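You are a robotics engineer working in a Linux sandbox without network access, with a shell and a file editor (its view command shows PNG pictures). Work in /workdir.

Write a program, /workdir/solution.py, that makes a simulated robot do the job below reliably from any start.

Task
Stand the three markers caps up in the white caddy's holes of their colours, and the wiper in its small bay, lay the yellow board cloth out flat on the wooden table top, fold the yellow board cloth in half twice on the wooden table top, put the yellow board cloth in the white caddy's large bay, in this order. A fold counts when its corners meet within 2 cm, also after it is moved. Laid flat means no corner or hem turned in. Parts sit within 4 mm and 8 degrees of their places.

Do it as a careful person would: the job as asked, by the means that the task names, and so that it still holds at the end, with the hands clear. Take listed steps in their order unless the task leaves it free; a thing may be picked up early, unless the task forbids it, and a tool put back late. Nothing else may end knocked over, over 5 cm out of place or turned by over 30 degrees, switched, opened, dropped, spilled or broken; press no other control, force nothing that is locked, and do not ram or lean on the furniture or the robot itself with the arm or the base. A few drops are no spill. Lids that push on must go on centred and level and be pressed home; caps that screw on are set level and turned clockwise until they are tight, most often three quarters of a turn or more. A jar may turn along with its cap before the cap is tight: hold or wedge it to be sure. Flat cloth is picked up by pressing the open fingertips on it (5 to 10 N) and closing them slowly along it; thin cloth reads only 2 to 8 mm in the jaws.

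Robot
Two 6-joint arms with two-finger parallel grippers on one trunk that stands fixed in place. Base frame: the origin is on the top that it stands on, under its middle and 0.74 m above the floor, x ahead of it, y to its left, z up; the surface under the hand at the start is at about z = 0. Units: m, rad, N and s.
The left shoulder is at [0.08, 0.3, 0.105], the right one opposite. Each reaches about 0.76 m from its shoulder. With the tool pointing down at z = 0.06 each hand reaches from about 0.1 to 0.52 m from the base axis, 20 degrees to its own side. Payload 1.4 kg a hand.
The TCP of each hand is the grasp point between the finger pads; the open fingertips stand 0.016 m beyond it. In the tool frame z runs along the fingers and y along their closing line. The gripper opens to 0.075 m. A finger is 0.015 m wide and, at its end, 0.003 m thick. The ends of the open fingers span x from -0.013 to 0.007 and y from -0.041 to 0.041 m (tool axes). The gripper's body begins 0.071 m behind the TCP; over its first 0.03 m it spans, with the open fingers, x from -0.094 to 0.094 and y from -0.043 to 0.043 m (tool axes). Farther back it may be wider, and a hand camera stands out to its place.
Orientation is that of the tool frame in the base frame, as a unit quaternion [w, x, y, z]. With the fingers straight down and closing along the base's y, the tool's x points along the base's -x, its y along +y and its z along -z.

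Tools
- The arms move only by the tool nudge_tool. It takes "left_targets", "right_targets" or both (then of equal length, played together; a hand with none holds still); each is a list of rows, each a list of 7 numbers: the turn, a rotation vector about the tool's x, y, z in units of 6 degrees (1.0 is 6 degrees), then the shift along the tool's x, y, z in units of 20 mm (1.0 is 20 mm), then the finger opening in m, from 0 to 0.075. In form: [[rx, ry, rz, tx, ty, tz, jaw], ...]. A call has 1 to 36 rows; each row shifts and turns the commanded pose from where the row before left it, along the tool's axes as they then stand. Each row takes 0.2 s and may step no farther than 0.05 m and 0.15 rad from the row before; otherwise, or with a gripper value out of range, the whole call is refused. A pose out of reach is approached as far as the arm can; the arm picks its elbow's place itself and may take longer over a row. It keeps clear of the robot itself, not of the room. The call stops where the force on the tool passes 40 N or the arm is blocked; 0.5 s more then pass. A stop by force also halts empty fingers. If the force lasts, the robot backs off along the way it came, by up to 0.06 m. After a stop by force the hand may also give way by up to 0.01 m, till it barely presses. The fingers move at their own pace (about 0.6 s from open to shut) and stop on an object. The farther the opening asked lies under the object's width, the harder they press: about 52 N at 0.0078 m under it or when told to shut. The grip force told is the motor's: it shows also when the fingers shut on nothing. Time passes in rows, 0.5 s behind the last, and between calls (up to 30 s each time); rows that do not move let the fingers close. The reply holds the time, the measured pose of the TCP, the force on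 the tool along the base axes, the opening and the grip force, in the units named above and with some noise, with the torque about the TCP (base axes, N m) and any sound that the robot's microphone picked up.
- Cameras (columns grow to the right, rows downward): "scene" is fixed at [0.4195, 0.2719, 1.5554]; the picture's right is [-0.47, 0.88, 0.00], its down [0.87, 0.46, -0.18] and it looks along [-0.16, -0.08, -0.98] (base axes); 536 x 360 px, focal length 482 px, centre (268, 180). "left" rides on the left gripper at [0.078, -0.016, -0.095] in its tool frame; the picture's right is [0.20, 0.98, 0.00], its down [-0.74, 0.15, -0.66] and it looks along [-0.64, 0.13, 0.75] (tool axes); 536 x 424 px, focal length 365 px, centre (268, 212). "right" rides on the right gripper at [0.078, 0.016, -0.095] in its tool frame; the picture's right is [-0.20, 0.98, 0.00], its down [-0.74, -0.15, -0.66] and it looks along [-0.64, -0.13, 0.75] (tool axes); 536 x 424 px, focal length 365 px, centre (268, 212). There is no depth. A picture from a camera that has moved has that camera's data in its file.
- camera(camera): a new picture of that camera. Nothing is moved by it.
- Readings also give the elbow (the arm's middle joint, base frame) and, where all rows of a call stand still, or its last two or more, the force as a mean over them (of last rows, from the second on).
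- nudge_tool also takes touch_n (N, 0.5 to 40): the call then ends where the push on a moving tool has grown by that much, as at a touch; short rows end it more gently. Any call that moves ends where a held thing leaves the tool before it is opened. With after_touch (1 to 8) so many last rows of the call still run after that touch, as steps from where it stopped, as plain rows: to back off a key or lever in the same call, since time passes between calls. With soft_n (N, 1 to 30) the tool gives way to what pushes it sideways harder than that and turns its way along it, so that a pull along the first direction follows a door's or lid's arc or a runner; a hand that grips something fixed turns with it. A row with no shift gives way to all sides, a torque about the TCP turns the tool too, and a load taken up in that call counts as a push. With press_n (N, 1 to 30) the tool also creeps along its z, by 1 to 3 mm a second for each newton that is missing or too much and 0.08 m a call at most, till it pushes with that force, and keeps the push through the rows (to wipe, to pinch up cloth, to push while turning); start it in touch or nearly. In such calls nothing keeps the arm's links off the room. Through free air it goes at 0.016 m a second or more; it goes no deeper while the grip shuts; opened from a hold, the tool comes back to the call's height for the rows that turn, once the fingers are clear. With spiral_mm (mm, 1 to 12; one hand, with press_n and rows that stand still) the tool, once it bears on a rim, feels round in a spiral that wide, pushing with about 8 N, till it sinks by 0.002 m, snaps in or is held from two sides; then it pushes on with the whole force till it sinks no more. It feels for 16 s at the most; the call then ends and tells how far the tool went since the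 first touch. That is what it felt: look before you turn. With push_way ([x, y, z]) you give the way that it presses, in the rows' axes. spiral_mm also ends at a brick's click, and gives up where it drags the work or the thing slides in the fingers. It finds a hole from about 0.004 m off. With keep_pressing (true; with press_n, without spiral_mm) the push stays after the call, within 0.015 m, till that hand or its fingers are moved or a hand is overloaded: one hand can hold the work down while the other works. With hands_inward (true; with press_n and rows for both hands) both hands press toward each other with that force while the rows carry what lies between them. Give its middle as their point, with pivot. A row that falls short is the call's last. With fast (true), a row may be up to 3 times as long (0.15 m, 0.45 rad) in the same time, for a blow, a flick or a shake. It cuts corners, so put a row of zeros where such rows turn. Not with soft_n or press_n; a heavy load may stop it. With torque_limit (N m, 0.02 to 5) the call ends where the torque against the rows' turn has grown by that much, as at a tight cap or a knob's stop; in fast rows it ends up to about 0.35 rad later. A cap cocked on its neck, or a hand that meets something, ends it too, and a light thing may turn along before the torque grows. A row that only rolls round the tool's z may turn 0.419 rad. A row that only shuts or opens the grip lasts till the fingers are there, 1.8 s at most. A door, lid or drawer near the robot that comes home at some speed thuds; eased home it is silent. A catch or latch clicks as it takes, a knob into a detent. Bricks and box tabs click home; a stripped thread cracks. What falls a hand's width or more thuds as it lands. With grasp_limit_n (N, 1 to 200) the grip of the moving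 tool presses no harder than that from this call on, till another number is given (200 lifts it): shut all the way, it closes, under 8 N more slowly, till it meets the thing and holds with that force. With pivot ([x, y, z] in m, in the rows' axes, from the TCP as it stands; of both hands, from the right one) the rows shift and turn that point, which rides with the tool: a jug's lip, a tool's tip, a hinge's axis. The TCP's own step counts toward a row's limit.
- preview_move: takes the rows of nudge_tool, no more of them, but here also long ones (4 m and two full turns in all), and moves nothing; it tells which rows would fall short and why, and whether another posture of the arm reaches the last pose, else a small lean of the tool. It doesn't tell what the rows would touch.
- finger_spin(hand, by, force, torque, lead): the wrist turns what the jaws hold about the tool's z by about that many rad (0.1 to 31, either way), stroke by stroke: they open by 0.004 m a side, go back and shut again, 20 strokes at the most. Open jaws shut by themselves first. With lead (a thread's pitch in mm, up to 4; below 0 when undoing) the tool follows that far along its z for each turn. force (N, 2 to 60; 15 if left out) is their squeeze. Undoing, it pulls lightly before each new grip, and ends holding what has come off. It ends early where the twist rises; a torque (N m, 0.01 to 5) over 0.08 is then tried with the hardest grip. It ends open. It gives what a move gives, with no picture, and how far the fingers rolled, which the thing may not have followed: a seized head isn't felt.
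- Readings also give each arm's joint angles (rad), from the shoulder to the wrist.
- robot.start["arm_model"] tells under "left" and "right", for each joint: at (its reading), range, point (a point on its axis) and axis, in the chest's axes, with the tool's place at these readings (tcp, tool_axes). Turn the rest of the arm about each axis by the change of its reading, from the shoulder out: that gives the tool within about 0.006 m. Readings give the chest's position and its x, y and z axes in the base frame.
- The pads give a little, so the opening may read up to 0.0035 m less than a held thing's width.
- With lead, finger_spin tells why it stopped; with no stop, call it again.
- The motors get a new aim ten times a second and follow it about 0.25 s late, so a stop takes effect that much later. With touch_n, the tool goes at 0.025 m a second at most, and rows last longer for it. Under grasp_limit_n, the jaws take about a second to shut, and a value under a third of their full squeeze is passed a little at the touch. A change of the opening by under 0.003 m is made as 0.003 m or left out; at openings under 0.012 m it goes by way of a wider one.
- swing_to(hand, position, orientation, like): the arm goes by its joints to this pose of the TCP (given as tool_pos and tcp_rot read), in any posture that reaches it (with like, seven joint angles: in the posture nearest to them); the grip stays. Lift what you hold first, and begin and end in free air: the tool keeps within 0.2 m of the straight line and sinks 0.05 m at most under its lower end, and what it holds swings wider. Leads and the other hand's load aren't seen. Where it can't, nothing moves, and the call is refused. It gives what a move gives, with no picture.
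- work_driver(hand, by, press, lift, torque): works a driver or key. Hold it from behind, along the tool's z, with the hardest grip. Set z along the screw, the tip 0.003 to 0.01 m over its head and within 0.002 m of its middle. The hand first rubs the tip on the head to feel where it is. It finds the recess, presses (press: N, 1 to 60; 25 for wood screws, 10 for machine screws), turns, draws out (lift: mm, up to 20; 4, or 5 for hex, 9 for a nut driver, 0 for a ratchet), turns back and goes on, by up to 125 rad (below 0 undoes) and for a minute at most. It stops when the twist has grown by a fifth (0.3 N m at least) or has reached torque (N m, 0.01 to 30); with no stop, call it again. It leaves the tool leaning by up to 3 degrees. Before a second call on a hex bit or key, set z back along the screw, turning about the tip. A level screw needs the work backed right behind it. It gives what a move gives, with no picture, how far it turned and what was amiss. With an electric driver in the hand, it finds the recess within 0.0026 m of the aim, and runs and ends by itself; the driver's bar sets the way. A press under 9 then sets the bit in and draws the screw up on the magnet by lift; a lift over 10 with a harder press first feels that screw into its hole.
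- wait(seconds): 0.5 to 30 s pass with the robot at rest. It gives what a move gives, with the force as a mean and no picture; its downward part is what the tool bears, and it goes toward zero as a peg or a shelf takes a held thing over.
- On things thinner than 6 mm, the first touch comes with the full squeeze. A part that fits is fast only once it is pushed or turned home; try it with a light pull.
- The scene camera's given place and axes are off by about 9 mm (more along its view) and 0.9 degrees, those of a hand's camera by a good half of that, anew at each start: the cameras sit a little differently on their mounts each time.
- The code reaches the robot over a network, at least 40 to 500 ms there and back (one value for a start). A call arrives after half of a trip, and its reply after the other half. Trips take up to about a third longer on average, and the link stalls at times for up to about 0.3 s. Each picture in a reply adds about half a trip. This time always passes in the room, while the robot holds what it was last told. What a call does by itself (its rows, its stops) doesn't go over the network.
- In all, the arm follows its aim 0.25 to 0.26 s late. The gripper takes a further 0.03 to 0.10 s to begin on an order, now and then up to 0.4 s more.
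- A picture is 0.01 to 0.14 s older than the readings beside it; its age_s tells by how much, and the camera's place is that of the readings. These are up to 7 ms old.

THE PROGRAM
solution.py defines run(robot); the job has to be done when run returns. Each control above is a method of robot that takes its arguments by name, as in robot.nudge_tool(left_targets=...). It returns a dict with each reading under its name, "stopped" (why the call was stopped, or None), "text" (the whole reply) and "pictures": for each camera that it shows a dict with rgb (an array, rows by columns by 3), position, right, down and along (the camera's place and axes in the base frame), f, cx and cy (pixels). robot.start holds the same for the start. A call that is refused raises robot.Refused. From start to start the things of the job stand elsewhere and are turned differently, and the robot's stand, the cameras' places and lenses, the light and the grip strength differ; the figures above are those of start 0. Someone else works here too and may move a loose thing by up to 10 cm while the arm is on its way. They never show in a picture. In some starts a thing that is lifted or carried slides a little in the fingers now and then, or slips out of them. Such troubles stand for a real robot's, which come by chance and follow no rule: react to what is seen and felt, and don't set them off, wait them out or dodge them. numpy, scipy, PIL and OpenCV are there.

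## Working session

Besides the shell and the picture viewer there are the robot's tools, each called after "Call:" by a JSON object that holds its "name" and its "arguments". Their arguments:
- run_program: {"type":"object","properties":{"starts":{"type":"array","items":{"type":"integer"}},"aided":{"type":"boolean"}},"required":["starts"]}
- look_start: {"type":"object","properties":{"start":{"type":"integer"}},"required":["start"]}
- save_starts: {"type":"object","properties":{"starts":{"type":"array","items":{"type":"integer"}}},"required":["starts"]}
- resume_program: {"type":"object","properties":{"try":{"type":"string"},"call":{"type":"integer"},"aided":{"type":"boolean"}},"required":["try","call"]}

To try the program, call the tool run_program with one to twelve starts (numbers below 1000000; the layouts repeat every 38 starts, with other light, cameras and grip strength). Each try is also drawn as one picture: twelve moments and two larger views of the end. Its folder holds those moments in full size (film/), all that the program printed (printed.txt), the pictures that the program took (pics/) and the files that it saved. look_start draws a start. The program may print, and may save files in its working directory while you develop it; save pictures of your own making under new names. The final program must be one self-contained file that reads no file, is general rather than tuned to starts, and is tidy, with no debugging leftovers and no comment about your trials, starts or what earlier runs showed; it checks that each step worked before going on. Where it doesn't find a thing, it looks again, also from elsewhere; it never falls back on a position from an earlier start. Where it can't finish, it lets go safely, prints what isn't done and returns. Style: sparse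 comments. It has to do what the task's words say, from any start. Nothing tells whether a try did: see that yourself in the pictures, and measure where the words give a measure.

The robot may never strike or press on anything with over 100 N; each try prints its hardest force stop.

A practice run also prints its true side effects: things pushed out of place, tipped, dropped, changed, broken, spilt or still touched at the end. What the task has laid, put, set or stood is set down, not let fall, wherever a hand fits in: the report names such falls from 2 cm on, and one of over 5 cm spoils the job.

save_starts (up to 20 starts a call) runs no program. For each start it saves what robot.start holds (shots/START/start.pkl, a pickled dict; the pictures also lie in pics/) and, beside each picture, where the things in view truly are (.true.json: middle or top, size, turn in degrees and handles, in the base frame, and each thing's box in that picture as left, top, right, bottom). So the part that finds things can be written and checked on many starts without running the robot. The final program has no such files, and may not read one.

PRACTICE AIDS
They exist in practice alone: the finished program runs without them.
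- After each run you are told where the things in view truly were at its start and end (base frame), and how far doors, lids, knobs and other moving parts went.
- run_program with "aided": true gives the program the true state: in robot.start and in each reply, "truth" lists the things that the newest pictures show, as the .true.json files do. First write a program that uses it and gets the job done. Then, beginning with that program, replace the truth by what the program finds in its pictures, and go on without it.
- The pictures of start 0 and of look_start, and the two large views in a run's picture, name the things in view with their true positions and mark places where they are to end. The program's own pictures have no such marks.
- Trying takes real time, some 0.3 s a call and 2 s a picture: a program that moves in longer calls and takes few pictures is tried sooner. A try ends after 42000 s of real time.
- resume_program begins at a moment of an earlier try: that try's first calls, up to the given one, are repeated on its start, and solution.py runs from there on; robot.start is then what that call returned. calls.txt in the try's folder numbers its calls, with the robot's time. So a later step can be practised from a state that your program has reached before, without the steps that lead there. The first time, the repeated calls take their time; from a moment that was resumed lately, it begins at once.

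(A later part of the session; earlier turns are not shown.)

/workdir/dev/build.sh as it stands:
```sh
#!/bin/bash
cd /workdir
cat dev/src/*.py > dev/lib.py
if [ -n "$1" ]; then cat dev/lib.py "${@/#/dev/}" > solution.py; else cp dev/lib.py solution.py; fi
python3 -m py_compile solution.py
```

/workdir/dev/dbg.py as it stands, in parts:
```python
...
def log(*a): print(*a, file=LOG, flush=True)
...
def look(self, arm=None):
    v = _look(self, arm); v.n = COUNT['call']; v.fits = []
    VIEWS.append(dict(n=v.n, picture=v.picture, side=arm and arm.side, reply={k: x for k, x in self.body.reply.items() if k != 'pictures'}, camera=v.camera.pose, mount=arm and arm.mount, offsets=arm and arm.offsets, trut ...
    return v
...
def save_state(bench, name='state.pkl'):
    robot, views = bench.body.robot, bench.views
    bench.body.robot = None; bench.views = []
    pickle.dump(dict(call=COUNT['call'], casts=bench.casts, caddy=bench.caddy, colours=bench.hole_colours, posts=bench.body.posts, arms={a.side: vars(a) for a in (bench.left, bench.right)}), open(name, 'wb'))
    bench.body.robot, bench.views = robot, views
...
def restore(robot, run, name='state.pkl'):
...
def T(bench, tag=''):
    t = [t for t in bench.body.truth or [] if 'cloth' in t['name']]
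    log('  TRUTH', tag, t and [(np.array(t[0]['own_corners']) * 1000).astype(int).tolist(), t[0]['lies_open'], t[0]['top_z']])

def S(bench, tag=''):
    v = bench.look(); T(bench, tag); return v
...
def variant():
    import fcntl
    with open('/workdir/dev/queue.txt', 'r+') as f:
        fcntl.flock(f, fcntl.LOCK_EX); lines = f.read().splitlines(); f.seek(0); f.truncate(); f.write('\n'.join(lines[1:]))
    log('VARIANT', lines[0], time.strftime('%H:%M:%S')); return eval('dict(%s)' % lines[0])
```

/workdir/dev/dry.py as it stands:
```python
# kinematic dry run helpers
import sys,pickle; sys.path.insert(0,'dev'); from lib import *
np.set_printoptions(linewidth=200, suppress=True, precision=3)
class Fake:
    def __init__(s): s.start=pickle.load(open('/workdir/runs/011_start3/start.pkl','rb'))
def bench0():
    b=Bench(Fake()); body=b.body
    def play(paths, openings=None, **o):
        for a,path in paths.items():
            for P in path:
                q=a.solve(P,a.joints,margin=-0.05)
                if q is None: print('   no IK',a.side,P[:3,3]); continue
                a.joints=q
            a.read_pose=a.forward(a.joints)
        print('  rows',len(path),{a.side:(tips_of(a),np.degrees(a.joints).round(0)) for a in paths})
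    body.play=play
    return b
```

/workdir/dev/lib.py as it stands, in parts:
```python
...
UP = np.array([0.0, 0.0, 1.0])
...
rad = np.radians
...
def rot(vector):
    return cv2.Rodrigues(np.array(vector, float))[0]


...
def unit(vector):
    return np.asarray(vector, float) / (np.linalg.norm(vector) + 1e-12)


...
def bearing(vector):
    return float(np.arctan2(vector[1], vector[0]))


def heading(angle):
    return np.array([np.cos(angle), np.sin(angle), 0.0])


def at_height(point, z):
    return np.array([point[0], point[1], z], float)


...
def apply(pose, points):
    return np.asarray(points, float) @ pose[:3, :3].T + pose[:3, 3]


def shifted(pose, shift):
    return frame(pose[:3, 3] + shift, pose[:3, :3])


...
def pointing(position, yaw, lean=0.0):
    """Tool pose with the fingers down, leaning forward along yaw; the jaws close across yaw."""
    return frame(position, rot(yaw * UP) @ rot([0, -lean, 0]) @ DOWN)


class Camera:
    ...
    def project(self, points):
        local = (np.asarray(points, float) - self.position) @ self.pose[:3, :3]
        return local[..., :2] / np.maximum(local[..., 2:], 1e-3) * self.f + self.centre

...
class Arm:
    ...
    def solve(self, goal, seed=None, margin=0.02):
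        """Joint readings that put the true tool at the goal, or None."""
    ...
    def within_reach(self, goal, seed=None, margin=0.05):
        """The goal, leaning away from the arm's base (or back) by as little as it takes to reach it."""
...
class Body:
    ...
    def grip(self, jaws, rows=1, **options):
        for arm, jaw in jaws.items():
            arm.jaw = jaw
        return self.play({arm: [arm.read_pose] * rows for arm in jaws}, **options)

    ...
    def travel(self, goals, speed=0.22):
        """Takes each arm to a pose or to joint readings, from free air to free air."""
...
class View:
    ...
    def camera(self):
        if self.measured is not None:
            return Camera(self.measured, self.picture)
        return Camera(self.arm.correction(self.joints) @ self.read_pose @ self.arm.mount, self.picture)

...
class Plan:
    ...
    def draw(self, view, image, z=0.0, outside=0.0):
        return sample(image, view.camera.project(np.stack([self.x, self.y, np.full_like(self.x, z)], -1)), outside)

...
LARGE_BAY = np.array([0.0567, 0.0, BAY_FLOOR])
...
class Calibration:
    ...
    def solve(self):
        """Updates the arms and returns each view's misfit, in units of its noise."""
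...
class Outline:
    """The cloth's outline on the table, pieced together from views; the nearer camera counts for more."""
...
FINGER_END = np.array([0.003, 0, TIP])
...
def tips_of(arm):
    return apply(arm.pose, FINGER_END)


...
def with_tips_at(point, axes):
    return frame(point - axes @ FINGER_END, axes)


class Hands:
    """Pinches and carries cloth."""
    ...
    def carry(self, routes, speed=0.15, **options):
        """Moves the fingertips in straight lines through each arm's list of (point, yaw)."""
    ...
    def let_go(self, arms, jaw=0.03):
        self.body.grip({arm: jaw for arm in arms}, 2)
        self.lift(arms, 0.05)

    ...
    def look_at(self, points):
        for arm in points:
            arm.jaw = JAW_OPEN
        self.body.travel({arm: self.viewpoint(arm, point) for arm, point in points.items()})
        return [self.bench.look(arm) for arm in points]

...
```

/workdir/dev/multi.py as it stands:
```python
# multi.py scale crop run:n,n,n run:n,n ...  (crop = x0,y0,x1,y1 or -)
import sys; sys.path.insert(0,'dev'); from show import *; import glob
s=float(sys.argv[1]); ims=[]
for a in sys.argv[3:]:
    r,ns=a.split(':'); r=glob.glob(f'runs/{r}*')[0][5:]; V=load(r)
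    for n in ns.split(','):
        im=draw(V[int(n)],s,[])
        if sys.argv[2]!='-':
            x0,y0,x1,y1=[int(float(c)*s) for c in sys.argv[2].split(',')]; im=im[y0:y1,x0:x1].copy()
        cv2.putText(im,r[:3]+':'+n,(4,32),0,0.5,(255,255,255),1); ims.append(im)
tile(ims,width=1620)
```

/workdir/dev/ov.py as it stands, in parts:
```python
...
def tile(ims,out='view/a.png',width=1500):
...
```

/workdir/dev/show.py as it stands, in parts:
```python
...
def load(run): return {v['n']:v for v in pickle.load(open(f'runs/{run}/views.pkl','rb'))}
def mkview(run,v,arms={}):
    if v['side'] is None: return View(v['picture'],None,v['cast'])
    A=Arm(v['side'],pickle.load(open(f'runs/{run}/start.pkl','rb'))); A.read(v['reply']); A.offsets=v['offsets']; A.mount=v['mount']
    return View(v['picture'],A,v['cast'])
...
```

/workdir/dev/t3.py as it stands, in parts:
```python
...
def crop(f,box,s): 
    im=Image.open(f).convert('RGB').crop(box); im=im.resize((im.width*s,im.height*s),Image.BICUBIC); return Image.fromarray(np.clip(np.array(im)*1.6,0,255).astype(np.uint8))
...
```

View /workdir/view/a.png

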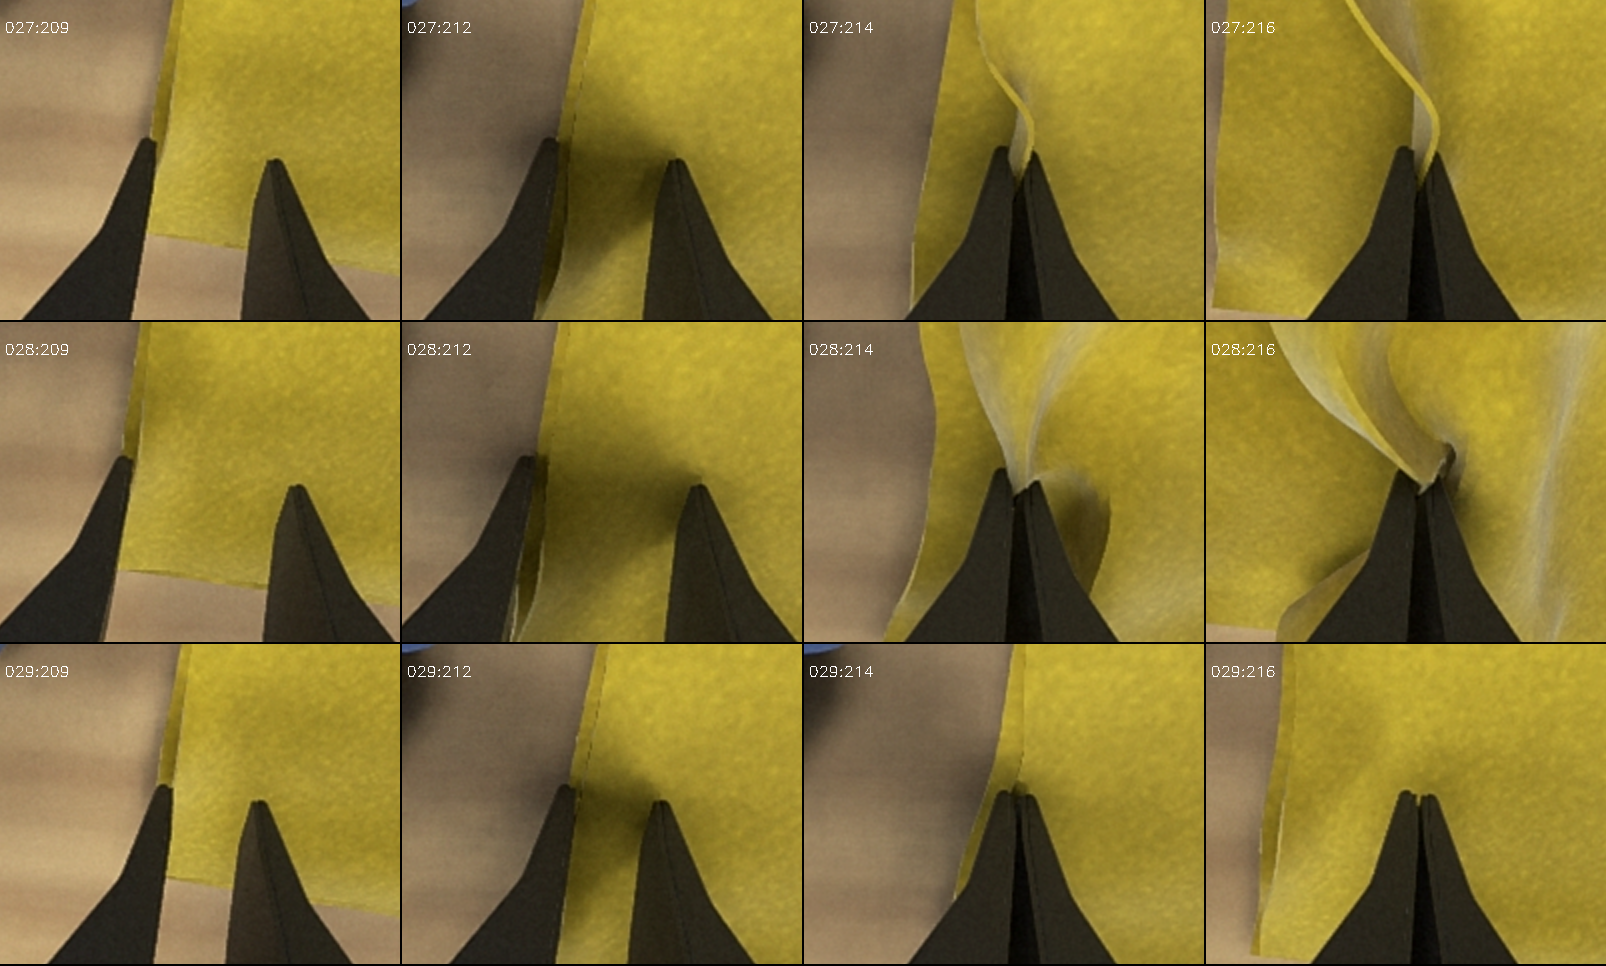

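```bash
cd /workdir; cat > dev/exp_c9.py <<'E'
P = lambda *a: np.array(a, float)
def scoop2(H, arm, edge, inward, yaw, jaw, gap, tilt, force, slide, follow, steps):
    body, bench = H.body, H.bench
    axes = rot(np.cross(inward, UP) * rad(tilt)) @ pointing(edge, yaw)[:3, :3]
    across = axes[:, 1] * np.sign(axes[:, 1] @ inward)
    def pose_at(edge): return with_tips_at(at_height(edge - inward * gap, 0.003 * np.sin(rad(tilt))) + across * jaw / 2, axes)
    pose = pose_at(edge); arm.jaw = jaw
    body.travel({arm: arm.within_reach(shifted(pose, 0.03 * UP))})
    o = Outline([bench.look(arm)])
    rel = o.points[o.seen] - edge; near = rel[(np.abs(rel @ np.cross(UP, inward)) < 0.03) & (np.abs(rel @ inward) < 0.02)]
    if len(near): log('edge off', len(near), np.median(near @ inward)); edge = edge + inward * np.median(near @ inward)
    pose = pose_at(edge)
    body.go(arm, shifted(pose, 0.01 * UP), shifted(pose, -0.003 * UP), speed=0.07)
    down = dict(press_n=force, push_way=list(map(float, -axes[2])))
    body.grip({arm: arm.jaw}, 2, **down); bench.look(arm)
    off = lambda: log('tips off', (tips_of(arm) - apply(pose, FINGER_END)) @ inward)
    off()
    if slide:
        body.play({arm: [shifted(arm.read_pose, inward * s * slide) for s in np.arange(1, 7) / 6]}, **down); bench.look(arm); off()
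    base = arm.read_pose
    shares = np.r_[np.arange(1, steps + 1) / steps, 1]
    body.play({arm: [shifted(base, -across * s * jaw / 2 + inward * s * follow) for s in shares]}, 1 - shares, **down)
    off(); bench.look(arm); T(bench, 'closed')
    H.carry({arm: [(tips_of(arm) + 0.04 * UP + 0.02 * inward, yaw)]})
def go(bench):
    body = bench.body; L, R = bench.left, bench.right; H = Hands(bench); v = variant()
    K1, K0 = P(0.411, -0.049, 0), P(0.449, 0.239, 0)
    way = unit(K1 - K0); side = -np.cross(UP, way); yaw = bearing(way) + np.pi / 2; IN = v.pop('IN', 0.07)
    scoop2(H, L, K0 + IN * side, way, yaw, **v); bench.look(L); S(bench, 'scooped')
    at = lambda s, z: (at_height(K0 + (K1 - K0) * s + IN * side, z), yaw)
    H.carry({L: [at(0.28, 0.08), at(0.5, 0.105), at(0.72, 0.08)] + [(at_height(K1 + IN * side - way * b, z), yaw) for b, z in ((0.025, 0.04), (0.012, 0.012))]}, 0.13)
    S(bench, 'landed')
    H.let_go([L], 0.04); bench.look(L); S(bench, 'fold2')
    save_state(bench); log(time.strftime('%H:%M:%S'))
@guarded
def run(robot):
    go(restore(robot, '025_start3'))
E
cat > dev/queue.txt <<'E'
jaw=.03,gap=.01,tilt=7,force=6,slide=0,follow=0.025,steps=6
jaw=.025,gap=.01,tilt=18,force=5,slide=0.035,follow=0.01,steps=5
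jaw=.025,gap=.01,tilt=45,force=5,slide=0.04,follow=0.005,steps=5
E
python3 - <<'E'
import sys; sys.path.insert(0,'dev')
from dry import *
b=bench0(); L=b.left
for t in (7,18,30,45,55):
    way=unit([-0.038,-0.288,0]); axes=rot(np.cross(way,UP)*rad(t))@pointing(way,bearing(way)+np.pi/2)[:3,:3]
    q=L.solve(with_tips_at(np.array([.38,.255,0]),axes)); print(t,axes[:,2],q)
print(L.limits)
E
dev/build.sh dbg.py exp_c9.py
```

```text
7 [-0.016 -0.121 -0.993] [ 0.079  0.45   1.717  0.982  1.449 -0.053]
18 [-0.04  -0.306 -0.951] [-0.012  0.482  1.7    1.006  1.26  -0.151]
30 [-0.065 -0.496 -0.866] [-0.103  0.551  1.661  1.062  1.063 -0.269]
45 [-0.092 -0.701 -0.707] [-0.197  0.684  1.579  1.191  0.837 -0.449]
55 [-0.107 -0.812 -0.574] [-0.246  0.802  1.497  1.326  0.705 -0.604]
[[-2.583  3.019]
 [-1.536  2.059]
 [ 0.035  3.054]
 [-1.536  1.536]
 [ 0.035  3.107]
 [-2.059  2.059]]
```

Call:
{"name": "resume_program", "arguments": {"try": "025_start3", "call": 206, "aided": true}}

```text
start 3: the program ran to its end; ended at 463 s after 17 calls; force stops 0; side effects: none; picture: runs/030_start3/film.png
truly, at the start (base frame, m): red board marker middle [0.311, 0.286, 0.01], turned 88.0 degrees; green board marker middle [0.401, 0.379, 0.01], turned 79.0 degrees; blue board marker middle [0.386, 0.459, 0.01], turned 90.0 degrees; orange board wiper middle [0.406, 0.526, 0.015], turned -180.0 degrees; yellow board cloth middle [0.189, 0.436, 0.018], its own corners [[0.189, 0.353, 0.001], [0.083, 0.466, 0.002], [0.147, 0.486, 0.019], [0.291, 0.414, 0.001]], 29% lying open; wooden table top top [0.151, 0.035, 0.0], turned 90.0 degrees; white caddy's large bay top [0.36, 0.665, 0.005], turned 90.0 degrees; white caddy middle [0.303, 0.665, 0.025], turned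 90.0 degrees; blue t-shirt middle [0.267, -0.162, 0.025], its own corners (two of the hem, then the upper outer ends) [[0.353, -0.161, 0.002], [0.269, -0.129, 0.014], [0.29, -0.261, 0.001], [0.283, -0.088, 0.001]], the middle of its top edge [0.201, -0.249, 0.003], 19% lying open; folded blue t-shirt middle [0.315, -0.532, 0.031], turned 91.0 degrees; folded blue t-shirt middle [0.307, -0.537, 0.01], turned 89.0 degrees
truly, at the end (base frame, m): red board marker middle [0.173, 0.606, 0.072], turned 4.0 degrees; green board marker middle [0.173, 0.664, 0.072], turned -3.0 degrees; blue board marker middle [0.172, 0.727, 0.072], turned 3.0 degrees; orange board wiper middle [0.228, 0.666, 0.02], turned -90.0 degrees; yellow board cloth middle [0.353, 0.03, 0.006], its own corners [[0.416, -0.043, 0.008], [0.417, -0.04, 0.003], [0.416, -0.037, 0.004], [0.397, -0.045, 0.001]], 27% lying open; white caddy's large bay top [0.36, 0.665, 0.005], turned 90.0 degrees; blue t-shirt middle [0.267, -0.162, 0.025], its own corners (two of the hem, then the upper outer ends) [[0.353, -0.161, 0.002], [0.269, -0.129, 0.014], [0.29, -0.261, 0.001], [0.283, -0.088, 0.001]], the middle of its top edge [0.201, -0.249, 0.003], 19% lying open; folded blue t-shirt middle [0.315, -0.532, 0.031], turned 91.0 degrees; folded blue t-shirt middle [0.307, -0.537, 0.01], turned 89.0 degrees
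```

Call:
{"name": "resume_program", "arguments": {"try": "025_start3", "call": 206, "aided": true}}

```text
start 3: the program ran to its end; ended at 472 s after 19 calls; force stops 0; side effects: none; picture: runs/031_start3/film.png
truly, at the start (base frame, m): red board marker middle [0.311, 0.286, 0.01], turned 88.0 degrees; green board marker middle [0.401, 0.379, 0.01], turned 79.0 degrees; blue board marker middle [0.386, 0.459, 0.01], turned 90.0 degrees; orange board wiper middle [0.406, 0.526, 0.015], turned -180.0 degrees; yellow board cloth middle [0.189, 0.436, 0.018], its own corners [[0.189, 0.353, 0.001], [0.083, 0.466, 0.002], [0.147, 0.486, 0.019], [0.291, 0.414, 0.001]], 29% lying open; wooden table top top [0.151, 0.035, 0.0], turned 90.0 degrees; white caddy's large bay top [0.36, 0.665, 0.005], turned 90.0 degrees; white caddy middle [0.303, 0.665, 0.025], turned 90.0 degrees; blue t-shirt middle [0.267, -0.162, 0.025], its own corners (two of the hem, then the upper outer ends) [[0.353, -0.161, 0.002], [0.269, -0.129, 0.014], [0.29, -0.261, 0.001], [0.283, -0.088, 0.001]], the middle of its top edge [0.201, -0.249, 0.003], 19% lying open; folded blue t-shirt middle [0.315, -0.532, 0.031], turned 91.0 degrees; folded blue t-shirt middle [0.307, -0.537, 0.01], turned 89.0 degrees
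truly, at the end (base frame, m): red board marker middle [0.173, 0.606, 0.072], turned 4.0 degrees; green board marker middle [0.173, 0.664, 0.072], turned -3.0 degrees; blue board marker middle [0.172, 0.727, 0.072], turned 3.0 degrees; orange board wiper middle [0.228, 0.666, 0.02], turned -90.0 degrees; yellow board cloth middle [0.366, 0.053, 0.005], its own corners [[0.489, 0.122, 0.001], [0.413, -0.046, 0.005], [0.413, -0.043, 0.006], [0.397, -0.031, 0.005]], 35% lying open; white caddy's large bay top [0.36, 0.665, 0.005], turned 90.0 degrees; blue t-shirt middle [0.267, -0.162, 0.025], its own corners (two of the hem, then the upper outer ends) [[0.353, -0.161, 0.002], [0.269, -0.129, 0.014], [0.29, -0.261, 0.001], [0.283, -0.088, 0.001]], the middle of its top edge [0.201, -0.249, 0.003], 19% lying open; folded blue t-shirt middle [0.315, -0.532, 0.031], turned 91.0 degrees; folded blue t-shirt middle [0.307, -0.537, 0.01], turned 89.0 degrees
```

Call:
{"name": "resume_program", "arguments": {"try": "025_start3", "call": 206, "aided": true}}

```text
start 3: the program ran to its end; ended at 468 s after 19 calls; force stops 0; side effects: none; picture: runs/032_start3/film.png
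truly, at the start (base frame, m): red board marker middle [0.311, 0.286, 0.01], turned 88.0 degrees; green board marker middle [0.401, 0.379, 0.01], turned 79.0 degrees; blue board marker middle [0.386, 0.459, 0.01], turned 90.0 degrees; orange board wiper middle [0.406, 0.526, 0.015], turned -180.0 degrees; yellow board cloth middle [0.189, 0.436, 0.018], its own corners [[0.189, 0.353, 0.001], [0.083, 0.466, 0.002], [0.147, 0.486, 0.019], [0.291, 0.414, 0.001]], 29% lying open; wooden table top top [0.151, 0.035, 0.0], turned 90.0 degrees; white caddy's large bay top [0.36, 0.665, 0.005], turned 90.0 degrees; white caddy middle [0.303, 0.665, 0.025], turned 90.0 degrees; blue t-shirt middle [0.267, -0.162, 0.025], its own corners (two of the hem, then the upper outer ends) [[0.353, -0.161, 0.002], [0.269, -0.129, 0.014], [0.29, -0.261, 0.001], [0.283, -0.088, 0.001]], the middle of its top edge [0.201, -0.249, 0.003], 19% lying open; folded blue t-shirt middle [0.315, -0.532, 0.031], turned 91.0 degrees; folded blue t-shirt middle [0.307, -0.537, 0.01], turned 89.0 degrees
truly, at the end (base frame, m): red board marker middle [0.173, 0.606, 0.072], turned 4.0 degrees; green board marker middle [0.173, 0.664, 0.072], turned -3.0 degrees; blue board marker middle [0.172, 0.727, 0.072], turned 3.0 degrees; orange board wiper middle [0.228, 0.666, 0.02], turned -90.0 degrees; yellow board cloth middle [0.352, 0.023, 0.006], its own corners [[0.414, -0.054, 0.015], [0.414, -0.048, 0.004], [0.414, -0.045, 0.005], [0.39, -0.053, 0.001]], 26% lying open; white caddy's large bay top [0.36, 0.665, 0.005], turned 90.0 degrees; blue t-shirt middle [0.267, -0.162, 0.025], its own corners (two of the hem, then the upper outer ends) [[0.353, -0.161, 0.002], [0.269, -0.129, 0.014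], [0.29, -0.261, 0.001], [0.283, -0.088, 0.001]], the middle of its top edge [0.201, -0.249, 0.003], 19% lying open; folded blue t-shirt middle [0.315, -0.532, 0.031], turned 91.0 degrees; folded blue t-shirt middle [0.307, -0.537, 0.01], turned 89.0 degrees
```

```bash
cd /workdir; cat > dev/lastn.sh <<'E'
#!/bin/bash
# lastn.sh n scale crop [side]: logs and hand pictures of the newest n runs
cd /workdir; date; A=""; for R in $(ls runs | tail -$1); do echo $R; grep -v "camera\|seconds" runs/$R/log.txt | sed 's/{.press_n.*}/press/' | cut -c1-150; A="$A $R:$(grep "camera ${4:-left}" runs/$R/log.txt | cut -d' ' -f1 | paste -sd,)"; done
python3 dev/multi.py $2 $3 $A
E
chmod +x dev/lastn.sh; dev/lastn.sh 3 1.1 140,40,380,260
```

```text
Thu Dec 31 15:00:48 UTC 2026
030_start3
VARIANT jaw=.03,gap=.01,tilt=7,force=6,slide=0,follow=0.025,steps=6 14:51:09
208 t443.5 l10 [386.5 244.8  53.2] w30.2 f1 roll-7.0   
edge off 30 -0.004382877363917651
210 t446.0 l4 [381.2 249.2  15.4] w30.2 f3 roll-6.9   
211 t447.3 l2 [381.1 249.1  15.2] w30.2 f5 roll-6.9 press  
tips off 0.00026369295605206585
213 t450.3 l7 [380.9 244.1  15. ] w5.7 f6 roll-6.9 press  
tips off 0.005313583373968107
  TRUTH closed [[[451, 253, 1], [414, -38, 5], [415, -34, 5], [428, 244, 14]], 0.51, 0.018]
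215 t452.5 l3 [375.7 220.2  38.1] w1.8 f0 roll-0.5   
  TRUTH scooped [[[438, 250, 2], [415, -39, 5], [415, -35, 5], [425, 218, 26]], 0.48, 0.042]
218 t457.7 l14 [348.4 -30.7  34.8] w1.8 f1 roll-0.3   
  TRUTH landed [[[414, -37, 25], [416, -40, 5], [416, -37, 6], [394, -42, 17]], 0.25, 0.043]
220 t459.9 l2 [348.  -29.9  33.6] w39.8 f-0 roll-0.1   
221 t461.5 l3 [347.9 -29.   76. ] w39.7 f-3 roll-1.4   
  TRUTH fold2 [[[416, -43, 8], [417, -40, 3], [416, -37, 4], [397, -45, 1]], 0.27, 0.029]
14:53:00
031_start3
VARIANT jaw=.025,gap=.01,tilt=18,force=5,slide=0.035,follow=0.01,steps=5 14:53:41
208 t443.7 l11 [387.9 250.5  54.9] w24.7 f1 roll-17.6   
edge off 22 -0.004778554025873393
210 t446.2 l4 [381.1 255.3  17.3] w24.6 f4 roll-17.9   
211 t447.6 l2 [381.2 255.3  17.2] w24.6 f5 roll-17.9 press  
tips off 0.0005606543699036828
213 t450.4 l6 [380.5 241.1  16.2] w25.0 f7 roll-14.5 press  
tips off 0.013819570032927964
215 t459.1 l6 [378.6 227.4  14.9] w2.6 f8 roll-17.6 press  
tips off 0.028566799902095357
  TRUTH closed [[[448, 238, 1], [414, -46, 4], [413, -43, 5], [423, 229, 11]], 0.49, 0.018]
217 t461.8 l5 [370.7 199.7  40.1] w2.0 f-2 roll-0.5   
  TRUTH scooped [[[446, 239, 1], [414, -46, 5], [413, -43, 5], [419, 209, 26]], 0.49, 0.037]
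220 t466.6 l13 [348.7 -29.3  35.7] w2.0 f2 roll-0.3   
  TRUTH landed [[[488, 123, 1], [413, -46, 5], [414, -44, 6], [399, -33, 15]], 0.34, 0.032]
222 t469.0 l2 [348.8 -29.1  35.5] w40.0 f1 roll-0.3   
223 t470.5 l3 [349.  -28.9  75.1] w40.0 f1 roll-0.7   
  TRUTH fold2 [[[489, 122, 1], [413, -46, 5], [413, -43, 6], [397, -31, 5]], 0.35, 0.027]
14:56:37
032_start3
VARIANT jaw=.025,gap=.01,tilt=45,force=5,slide=0.04,follow=0.005,steps=5 14:57:21
208 t444.4 l14 [388.7 262.3  56.1] w24.7 f0 roll-40.6   
edge off 22 -0.004565230888493748
210 t446.9 l4 [382.8 263.9  20.6] w24.6 f2 roll-40.5   
211 t448.2 l2 [382.9 263.8  20.3] w24.5 f4 roll-40.5 press  
tips off 0.0011335225102880747
213 t451.0 l6 [384.2 237.9  20. ] w24.6 f7 roll-39.4 press  
tips off 0.02641167279484841
215 t453.8 l6 [377.2 223.4  16.2] w2.7 f7 roll-42.0 press  
tips off 0.04237761549617345
  TRUTH closed [[[439, 239, 1], [414, -46, 4], [414, -43, 5], [417, 222, 21]], 0.49, 0.025]
217 t457.3 l9 [370.7 195.7  41.1] w2.6 f-0 roll1.8   
  TRUTH scooped [[[432, 225, 38], [414, -46, 4], [414, -43, 5], [409, 192, 42]], 0.46, 0.054]
220 t462.1 l13 [347.2 -28.9  34.9] w2.8 f2 roll-0.3   
  TRUTH landed [[[415, -4, 30], [414, -47, 5], [414, -45, 6], [390, -33, 34]], 0.24, 0.051]
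222 t464.4 l2 [347.1 -28.7  31.1] w39.8 f-0 roll0.0   
223 t466.0 l3 [347.4 -28.5  72.8] w39.8 f-0 roll-1.2   
  TRUTH fold2 [[[414, -54, 15], [414, -48, 4], [414, -45, 5], [390, -53, 1]], 0.26, 0.041]
15:00:20
```

View /workdir/view/a.png

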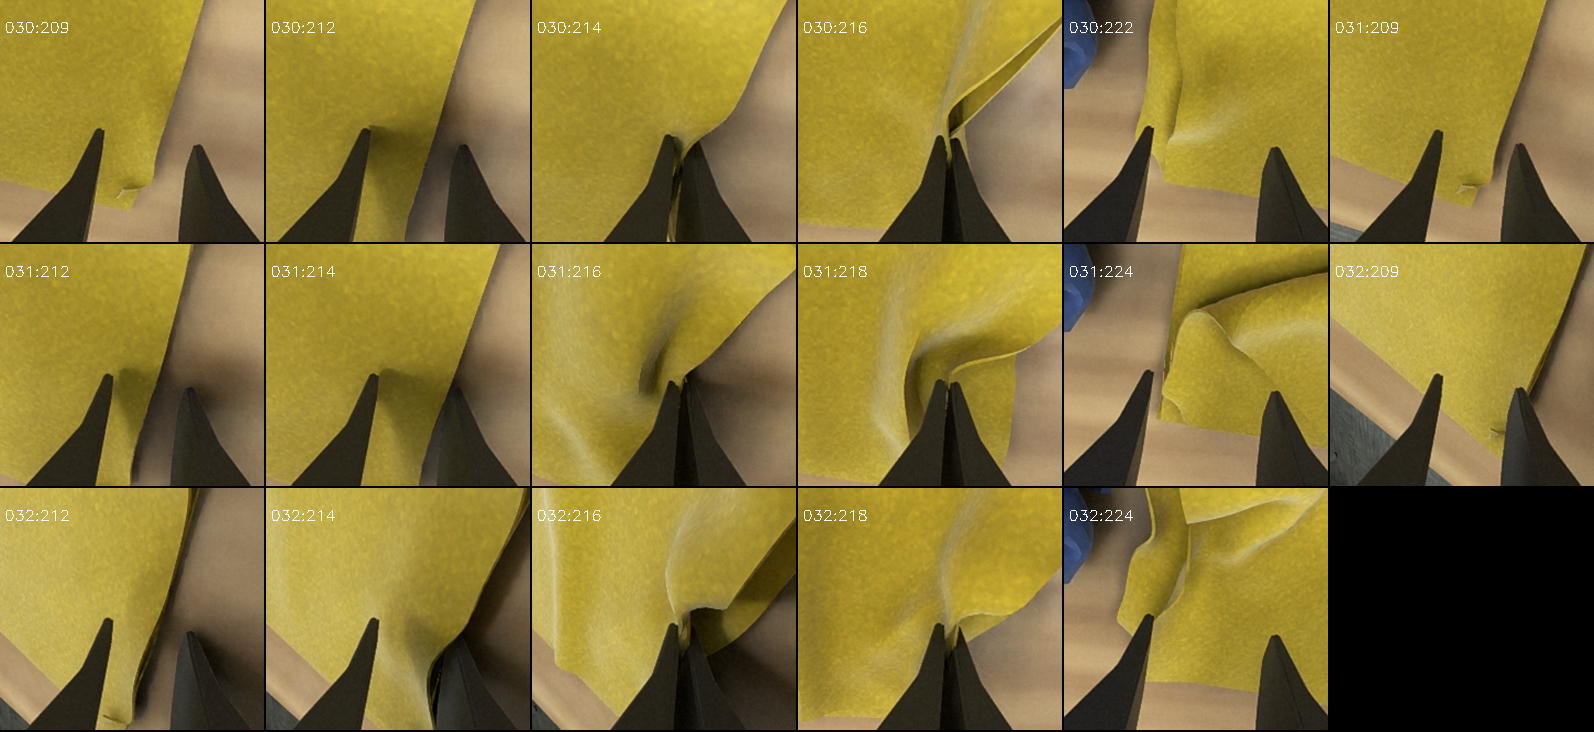

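```bash
cd /workdir; grep camera runs/030_start3/log.txt | tr '\n' ' '; tail -3 runs/030_start3/calls.txt | cut -c1-100; python3 - <<'E'
import sys; sys.path.insert(0,'dev'); from show import *
V=load('030_start3'); a=draw(V[222],1.5,[]); b=draw(V[223],1,[]); print([t for t in V[223]['truth'] if 'cloth' in t['name']])
c=mkview('030_start3',V[223]).camera.project(np.array([.35,.03,0])).astype(int)
b=cv2.resize(b[c[1]-50:c[1]+50,c[0]-60:c[0]+60],None,fx=6,fy=6,interpolation=cv2.INTER_CUBIC)
tile([a,b],width=1620)
E
```

```text
209 camera left 212 camera left 214 camera left 216 camera left 217 camera scene 219 camera scene 222 camera left 223 camera scene 221 461.5 s nudge_tool
222 462.0 s camera
223 462.6 s camera
[{'name': 'yellow board cloth', 'centre': [0.353, 0.03, 0.006], 'corners': [[0.432, 0.098, 0.014], [0.284, 0.107, 0.001], [0.28, -0.042, 0.017], [0.416, -0.043, 0.008]], 'top_z': 0.029, 'own_corners': [[0.416, -0.043, 0.008], [0.417, -0.04, 0.003], [0.416, -0.037, 0.004], [0.397, -0.045, 0.001]], 'lies_open': 0.27}]
```

View /workdir/view/a.png

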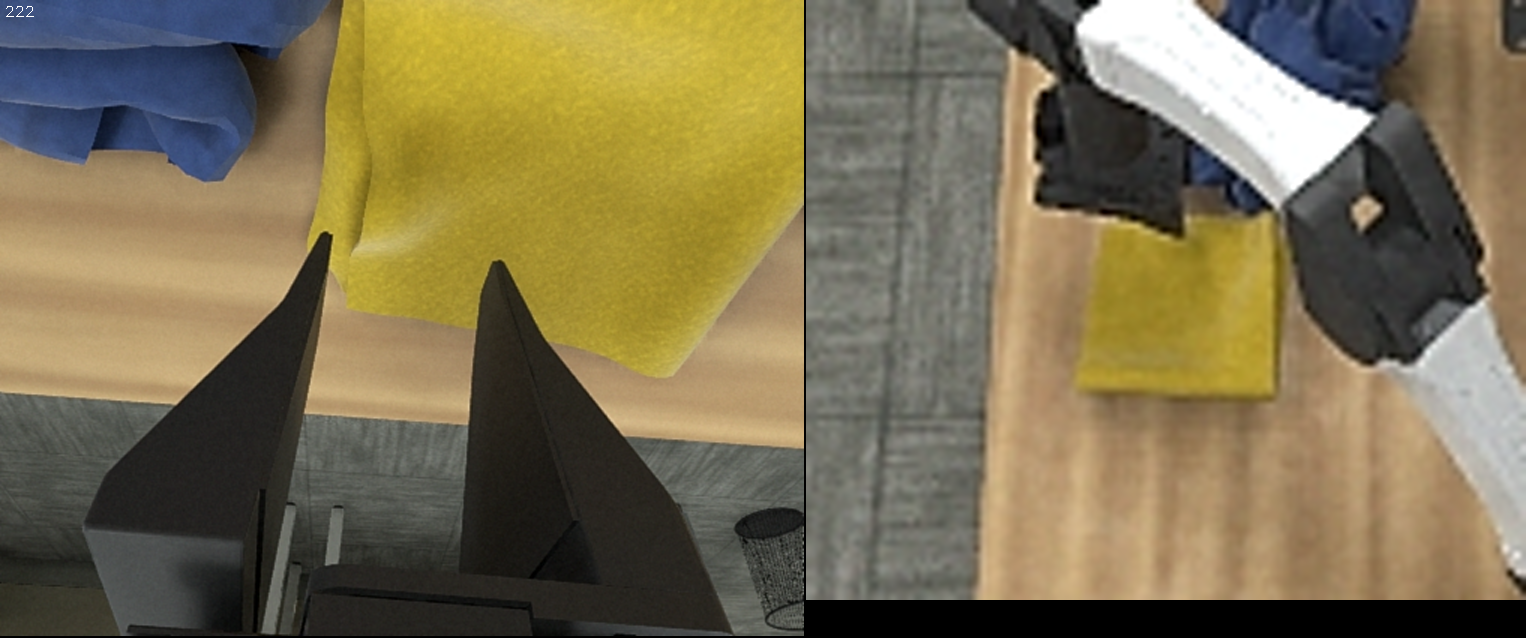

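```bash
cd /workdir
cat > dev/exp_c9.py <<'E'
P = lambda *a: np.array(a, float)
def scoop2(H, arm, edge, inward, yaw, jaw=0.03, gap=0.011, tilt=7, force=6, follow=0.01, steps=6, z=0.002):
    body, bench = H.body, H.bench
    def pose_at(edge, lean):
        axes = rot(np.cross(inward, UP) * rad(tilt)) @ pointing(edge, yaw, lean)[:3, :3]
        return with_tips_at(at_height(edge - inward * gap, 0) + axes[:, 1] * np.sign(axes[:, 1] @ inward) * jaw / 2, axes)
    lean = next(l for l in rad([0, 5, -5, 10, -10, 15, -15, 20, -20, 25, -25]) if arm.solve(shifted(pose_at(edge, l), 0.012 * UP), margin=0.04) is not None)
    pose = pose_at(edge, lean); arm.jaw = jaw; log('lean', np.degrees(lean))
    body.travel({arm: arm.within_reach(shifted(pose, 0.035 * UP))})
    o = Outline([bench.look(arm)], z)
    rel = o.points[o.seen] - edge; near = rel[(np.abs(rel @ np.cross(UP, inward)) < 0.03) & (np.abs(rel @ inward) < 0.02)]
    if len(near): log('edge off', len(near), np.median(near @ inward)); edge = edge + inward * np.median(near @ inward)
    pose = pose_at(edge, lean)
    body.go(arm, shifted(pose, 0.01 * UP), shifted(pose, -0.003 * UP), speed=0.07)
    body.grip({arm: arm.jaw}, 2, press_n=force); bench.look(arm)
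    base = arm.read_pose
    shares = np.r_[np.arange(1, steps + 1) / steps, 1]
    body.play({arm: [shifted(base, inward * s * follow) for s in shares]}, 1 - shares, press_n=force)
    bench.look(arm); T(bench, 'closed')
def go(bench):
    body = bench.body; L, R = bench.left, bench.right; H = Hands(bench); v = variant()
    if v.pop('fold', 0):
        K0, K1 = P(0.411, -0.049, 0), P(0.449, 0.239, 0)
        way = unit(K1 - K0); side = np.cross(UP, way); yaw = bearing(way) - np.pi / 2; IN = 0.07
        scoop2(H, L, K0 + IN * side, way, yaw)
        at = lambda s, z: (at_height(K0 + (K1 - K0) * s + IN * side, z), yaw)
        H.carry({L: [(tips_of(L) + 0.04 * UP + 0.02 * way, yaw), at(0.28, 0.08), at(0.5, 0.105), at(0.72, 0.08)] + [(at_height(K1 + IN * side - way * b, z), yaw) for b, z in ((0.025, 0.04), (0.012, 0.012))]}, 0.13)
        H.let_go([L], 0.04); bench.look(L); S(bench, 'fold2'); save_state(bench, 'fold2.pkl')
        edge = K1 + IN * side; inward = -way
    else:
        edge = P(0.358, 0.1025, 0); inward = heading(rad(-93.5)); yaw = rad(-3.5)
    scoop2(H, L, edge, inward, yaw, **v)
    bay = apply(bench.caddy, LARGE_BAY); u = unit(bench.caddy[:3, 1] * np.sign(bench.caddy[1, 1])); yaw2 = bearing(u) - np.pi / 2
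    H.carry({L: [(tips_of(L) + 0.03 * UP - 0.02 * inward, yaw)]}); bench.look(L); S(bench, 'lifted')
    H.carry({L: [(at_height(bay - u * 0.25, 0.04), yaw2), (at_height(bay - u * 0.13, 0.06), yaw2), (at_height(bay - u * 0.03, 0.06), yaw2)]}, 0.15); bench.look(L); S(bench, 'over rim')
    H.carry({L: [(at_height(bay + u * 0.04, 0.04), yaw2), (at_height(bay + u * 0.063, 0.018), yaw2)]}, 0.08); S(bench, 'in')
    H.let_go([L], 0.03); H.look_at({L: bay}); S(bench, 'end')
    save_state(bench); log(time.strftime('%H:%M:%S'))
@guarded
def run(robot):
    go(restore(robot, '025_start3' if robot.start['clock'] < 450 else '030_start3'))
E
cat > dev/queue.txt <<'E'
jaw=.036,gap=.011,tilt=8,z=0.008
fold=1,jaw=.034,gap=.012,tilt=10
E
dev/build.sh dbg.py exp_c9.py
```

```text
(no output)
```

Call:
{"name": "resume_program", "arguments": {"try": "030_start3", "call": 223, "aided": true}}

```text
start 3: the program ran to its end; ended at 495 s after 21 calls; force stops 0; side effects: none; picture: runs/033_start3/film.png
truly, at the start (base frame, m): red board marker middle [0.311, 0.286, 0.01], turned 88.0 degrees; green board marker middle [0.401, 0.379, 0.01], turned 79.0 degrees; blue board marker middle [0.386, 0.459, 0.01], turned 90.0 degrees; orange board wiper middle [0.406, 0.526, 0.015], turned -180.0 degrees; yellow board cloth middle [0.189, 0.436, 0.018], its own corners [[0.189, 0.353, 0.001], [0.083, 0.466, 0.002], [0.147, 0.486, 0.019], [0.291, 0.414, 0.001]], 29% lying open; wooden table top top [0.151, 0.035, 0.0], turned 90.0 degrees; white caddy's large bay top [0.36, 0.665, 0.005], turned 90.0 degrees; white caddy middle [0.303, 0.665, 0.025], turned 90.0 degrees; blue t-shirt middle [0.267, -0.162, 0.025], its own corners (two of the hem, then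 the upper outer ends) [[0.353, -0.161, 0.002], [0.269, -0.129, 0.014], [0.29, -0.261, 0.001], [0.283, -0.088, 0.001]], the middle of its top edge [0.201, -0.249, 0.003], 19% lying open; folded blue t-shirt middle [0.315, -0.532, 0.031], turned 91.0 degrees; folded blue t-shirt middle [0.307, -0.537, 0.01], turned 89.0 degrees
truly, at the end (base frame, m): red board marker middle [0.173, 0.606, 0.072], turned 4.0 degrees; green board marker middle [0.173, 0.664, 0.072], turned -3.0 degrees; blue board marker middle [0.172, 0.727, 0.072], turned 3.0 degrees; orange board wiper middle [0.228, 0.666, 0.02], turned -90.0 degrees; yellow board cloth middle [0.362, 0.663, 0.01], its own corners [[0.438, 0.6, 0.011], [0.428, 0.598, 0.009], [0.427, 0.599, 0.01], [0.413, 0.58, 0.006]], 28% lying open; wooden table top top [0.151, 0.035, 0.0], turned 90.0 degrees; white caddy's large bay top [0.36, 0.665, 0.005], turned 90.0 degrees; white caddy middle [0.304, 0.665, 0.025], turned 90.0 degrees; blue t-shirt middle [0.267, -0.162, 0.025], its own corners (two of the hem, then the upper outer ends) [[0.353, -0.161, 0.002], [0.269, -0.129, 0.014], [0.29, -0.261, 0.001], [0.283, -0.088, 0.001]], the middle of its top edge [0.201, -0.249, 0.003], 19% lying open; folded blue t-shirt middle [0.315, -0.532, 0.031], turned 91.0 degrees; folded blue t-shirt middle [0.307, -0.537, 0.01], turned 89.0 degrees
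```

Call:
{"name": "resume_program", "arguments": {"try": "025_start3", "call": 206, "aided": true}}

```text
start 3: the program ran to its end; ended at 492 s after 33 calls; force stops 0; side effects: none; picture: runs/034_start3/film.png
truly, at the start (base frame, m): red board marker middle [0.311, 0.286, 0.01], turned 88.0 degrees; green board marker middle [0.401, 0.379, 0.01], turned 79.0 degrees; blue board marker middle [0.386, 0.459, 0.01], turned 90.0 degrees; orange board wiper middle [0.406, 0.526, 0.015], turned -180.0 degrees; yellow board cloth middle [0.189, 0.436, 0.018], its own corners [[0.189, 0.353, 0.001], [0.083, 0.466, 0.002], [0.147, 0.486, 0.019], [0.291, 0.414, 0.001]], 29% lying open; wooden table top top [0.151, 0.035, 0.0], turned 90.0 degrees; white caddy's large bay top [0.36, 0.665, 0.005], turned 90.0 degrees; white caddy middle [0.303, 0.665, 0.025], turned 90.0 degrees; blue t-shirt middle [0.267, -0.162, 0.025], its own corners (two of the hem, then the upper outer ends) [[0.353, -0.161, 0.002], [0.269, -0.129, 0.014], [0.29, -0.261, 0.001], [0.283, -0.088, 0.001]], the middle of its top edge [0.201, -0.249, 0.003], 19% lying open; folded blue t-shirt middle [0.315, -0.532, 0.031], turned 91.0 degrees; folded blue t-shirt middle [0.307, -0.537, 0.01], turned 89.0 degrees
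truly, at the end (base frame, m): red board marker middle [0.173, 0.606, 0.072], turned 4.0 degrees; green board marker middle [0.173, 0.664, 0.072], turned -3.0 degrees; blue board marker middle [0.172, 0.727, 0.072], turned 3.0 degrees; orange board wiper middle [0.228, 0.666, 0.02], turned -90.0 degrees; yellow board cloth middle [0.364, 0.628, 0.016], its own corners [[0.471, 0.578, 0.028], [0.439, 0.553, 0.021], [0.419, 0.744, 0.013], [0.411, 0.728, 0.011]], 33% lying open; wooden table top top [0.151, 0.035, 0.0], turned 90.0 degrees; white caddy's large bay top [0.36, 0.665, 0.005], turned 90.0 degrees; white caddy middle [0.304, 0.665, 0.025], turned 90.0 degrees; blue t-shirt middle [0.267, -0.162, 0.025], its own corners (two of the hem, then the upper outer ends) [[0.353, -0.161, 0.002], [0.269, -0.129, 0.014], [0.29, -0.261, 0.001], [0.283, -0.088, 0.001]], the middle of its top edge [0.201, -0.249, 0.003], 19% lying open; folded blue t-shirt middle [0.315, -0.532, 0.031], turned 91.0 degrees; folded blue t-shirt middle [0.307, -0.537, 0.01], turned 89.0 degrees
```

```bash
cd /workdir; dev/lastn.sh 2 0.6 -
```

```text
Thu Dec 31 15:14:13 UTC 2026
033_start3
VARIANT jaw=.036,gap=.011,tilt=8,z=0.008 15:05:17
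lean 0.0
225 t466.7 l7 [360.   97.3  63.8] w35.7 f1 roll-7.8   
edge off 30 0.004323436815511575
227 t469.5 l5 [360.9  93.9  16.3] w35.8 f4 roll-8.1   
228 t470.8 l2 [360.5  93.5  16.2] w35.8 f6 roll-8.1 press  
230 t473.8 l7 [360.8  83.8  15.5] w2.0 f4 roll-9.0 press  
  TRUTH closed [[[419, -40, 9], [417, -41, 3], [416, -38, 4], [397, -45, 1]], 0.25, 0.033]
232 t476.0 l3 [358.7  95.6  28.2] w2.0 f-1 roll-0.0   
  TRUTH lifted [[[418, -28, 9], [416, -31, 4], [415, -28, 4], [396, -37, 1]], 0.26, 0.039]
235 t482.4 l19 [372.9 633.4  85.1] w1.9 f-3 roll4.0   
  TRUTH over rim [[[434, 529, 6], [426, 528, 2], [426, 529, 5], [405, 519, 1]], 0.23, 0.084]
238 t486.6 l8 [374.1 720.2  34.1] w1.9 f-0 roll9.9   
  TRUTH in [[[438, 600, 11], [428, 598, 9], [427, 599, 10], [413, 580, 6]], 0.26, 0.037]
240 t488.8 l2 [374.1 720.3  35.5] w29.9 f-1 roll10.0   
241 t490.7 l3 [373.  720.7  77.6] w29.9 f-3 roll13.7   
242 t493.7 l10 [342.4 628.2 130.4] w74.8 f0 roll0.7   
  TRUTH end [[[438, 600, 11], [428, 598, 9], [427, 599, 10], [413, 580, 6]], 0.28, 0.028]
15:08:31
034_start3
VARIANT fold=1,jaw=.034,gap=.012,tilt=10 15:09:13
lean 5.0
208 t444.9 l17 [348.4 -36.   59.2] w30.2 f-2 roll6.6   
edge off 26 -0.0015791317936571015
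210 t447.6 l5 [343.3 -40.5  17.6] w30.2 f4 roll6.9   
211 t448.9 l2 [343.7 -40.3  17.5] w30.2 f5 roll6.9 press  
213 t452.5 l7 [345.7 -37.6  17. ] w1.8 f5 roll4.7 press  
  TRUTH closed [[[451, 238, 1], [412, -50, 7], [413, -50, 10], [428, 233, 10]], 0.51, 0.016]
215 t457.2 l15 [380.3 240.5  27.4] w1.8 f0 roll2.7   
216 t458.7 l2 [379.5 242.4  26. ] w39.8 f-0 roll2.6   
217 t460.2 l3 [378.3 245.   71.7] w39.8 f-2 roll0.2   
  TRUTH fold2 [[[453, 241, 1], [457, 74, 1], [440, 252, 7], [429, 237, 5]], 0.32, 0.038]
lean 0.0
220 t463.8 l6 [383.8 245.1  61.3] w33.8 f1 roll-9.5   
edge off 28 -0.004125521060508352
222 t466.5 l5 [384.4 248.5  16.3] w33.8 f1 roll-10.2   
223 t467.9 l2 [384.3 247.9  16.1] w33.7 f5 roll-10.2 press  
225 t470.9 l7 [385.1 241.8  17.8] w5.1 f8 roll-10.4 press  
  TRUTH closed [[[452, 244, 1], [457, 79, 1], [434, 255, 5], [429, 238, 7]], 0.31, 0.038]
227 t473.6 l3 [383.4 251.   33.6] w2.1 f-1 roll-0.5   
  TRUTH lifted [[[452, 256, 1], [453, 92, 1], [429, 262, 33], [428, 249, 17]], 0.31, 0.038]
230 t478.7 l14 [372.4 633.3  80.7] w2.1 f-3 roll3.9   
  TRUTH over rim [[[469, 502, 1], [431, 462, 1], [417, 642, 75], [411, 633, 59]], 0.33, 0.081]
233 t483.0 l8 [372.4 719.3  35.4] w2.1 f3 roll10.0   
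  TRUTH in [[[471, 577, 29], [439, 552, 21], [413, 733, 35], [411, 724, 17]], 0.32, 0.043]
235 t485.2 l2 [372.8 719.7  32.8] w30.1 f1 roll10.1   
236 t487.0 l3 [372.4 722.2  78.4] w30.1 f0 roll11.9   
237 t490.2 l10 [341.6 625.  126.1] w74.4 f-1 roll0.5   
  TRUTH end [[[471, 578, 28], [439, 553, 21], [419, 744, 13], [411, 728, 11]], 0.33, 0.042]
15:13:43
```

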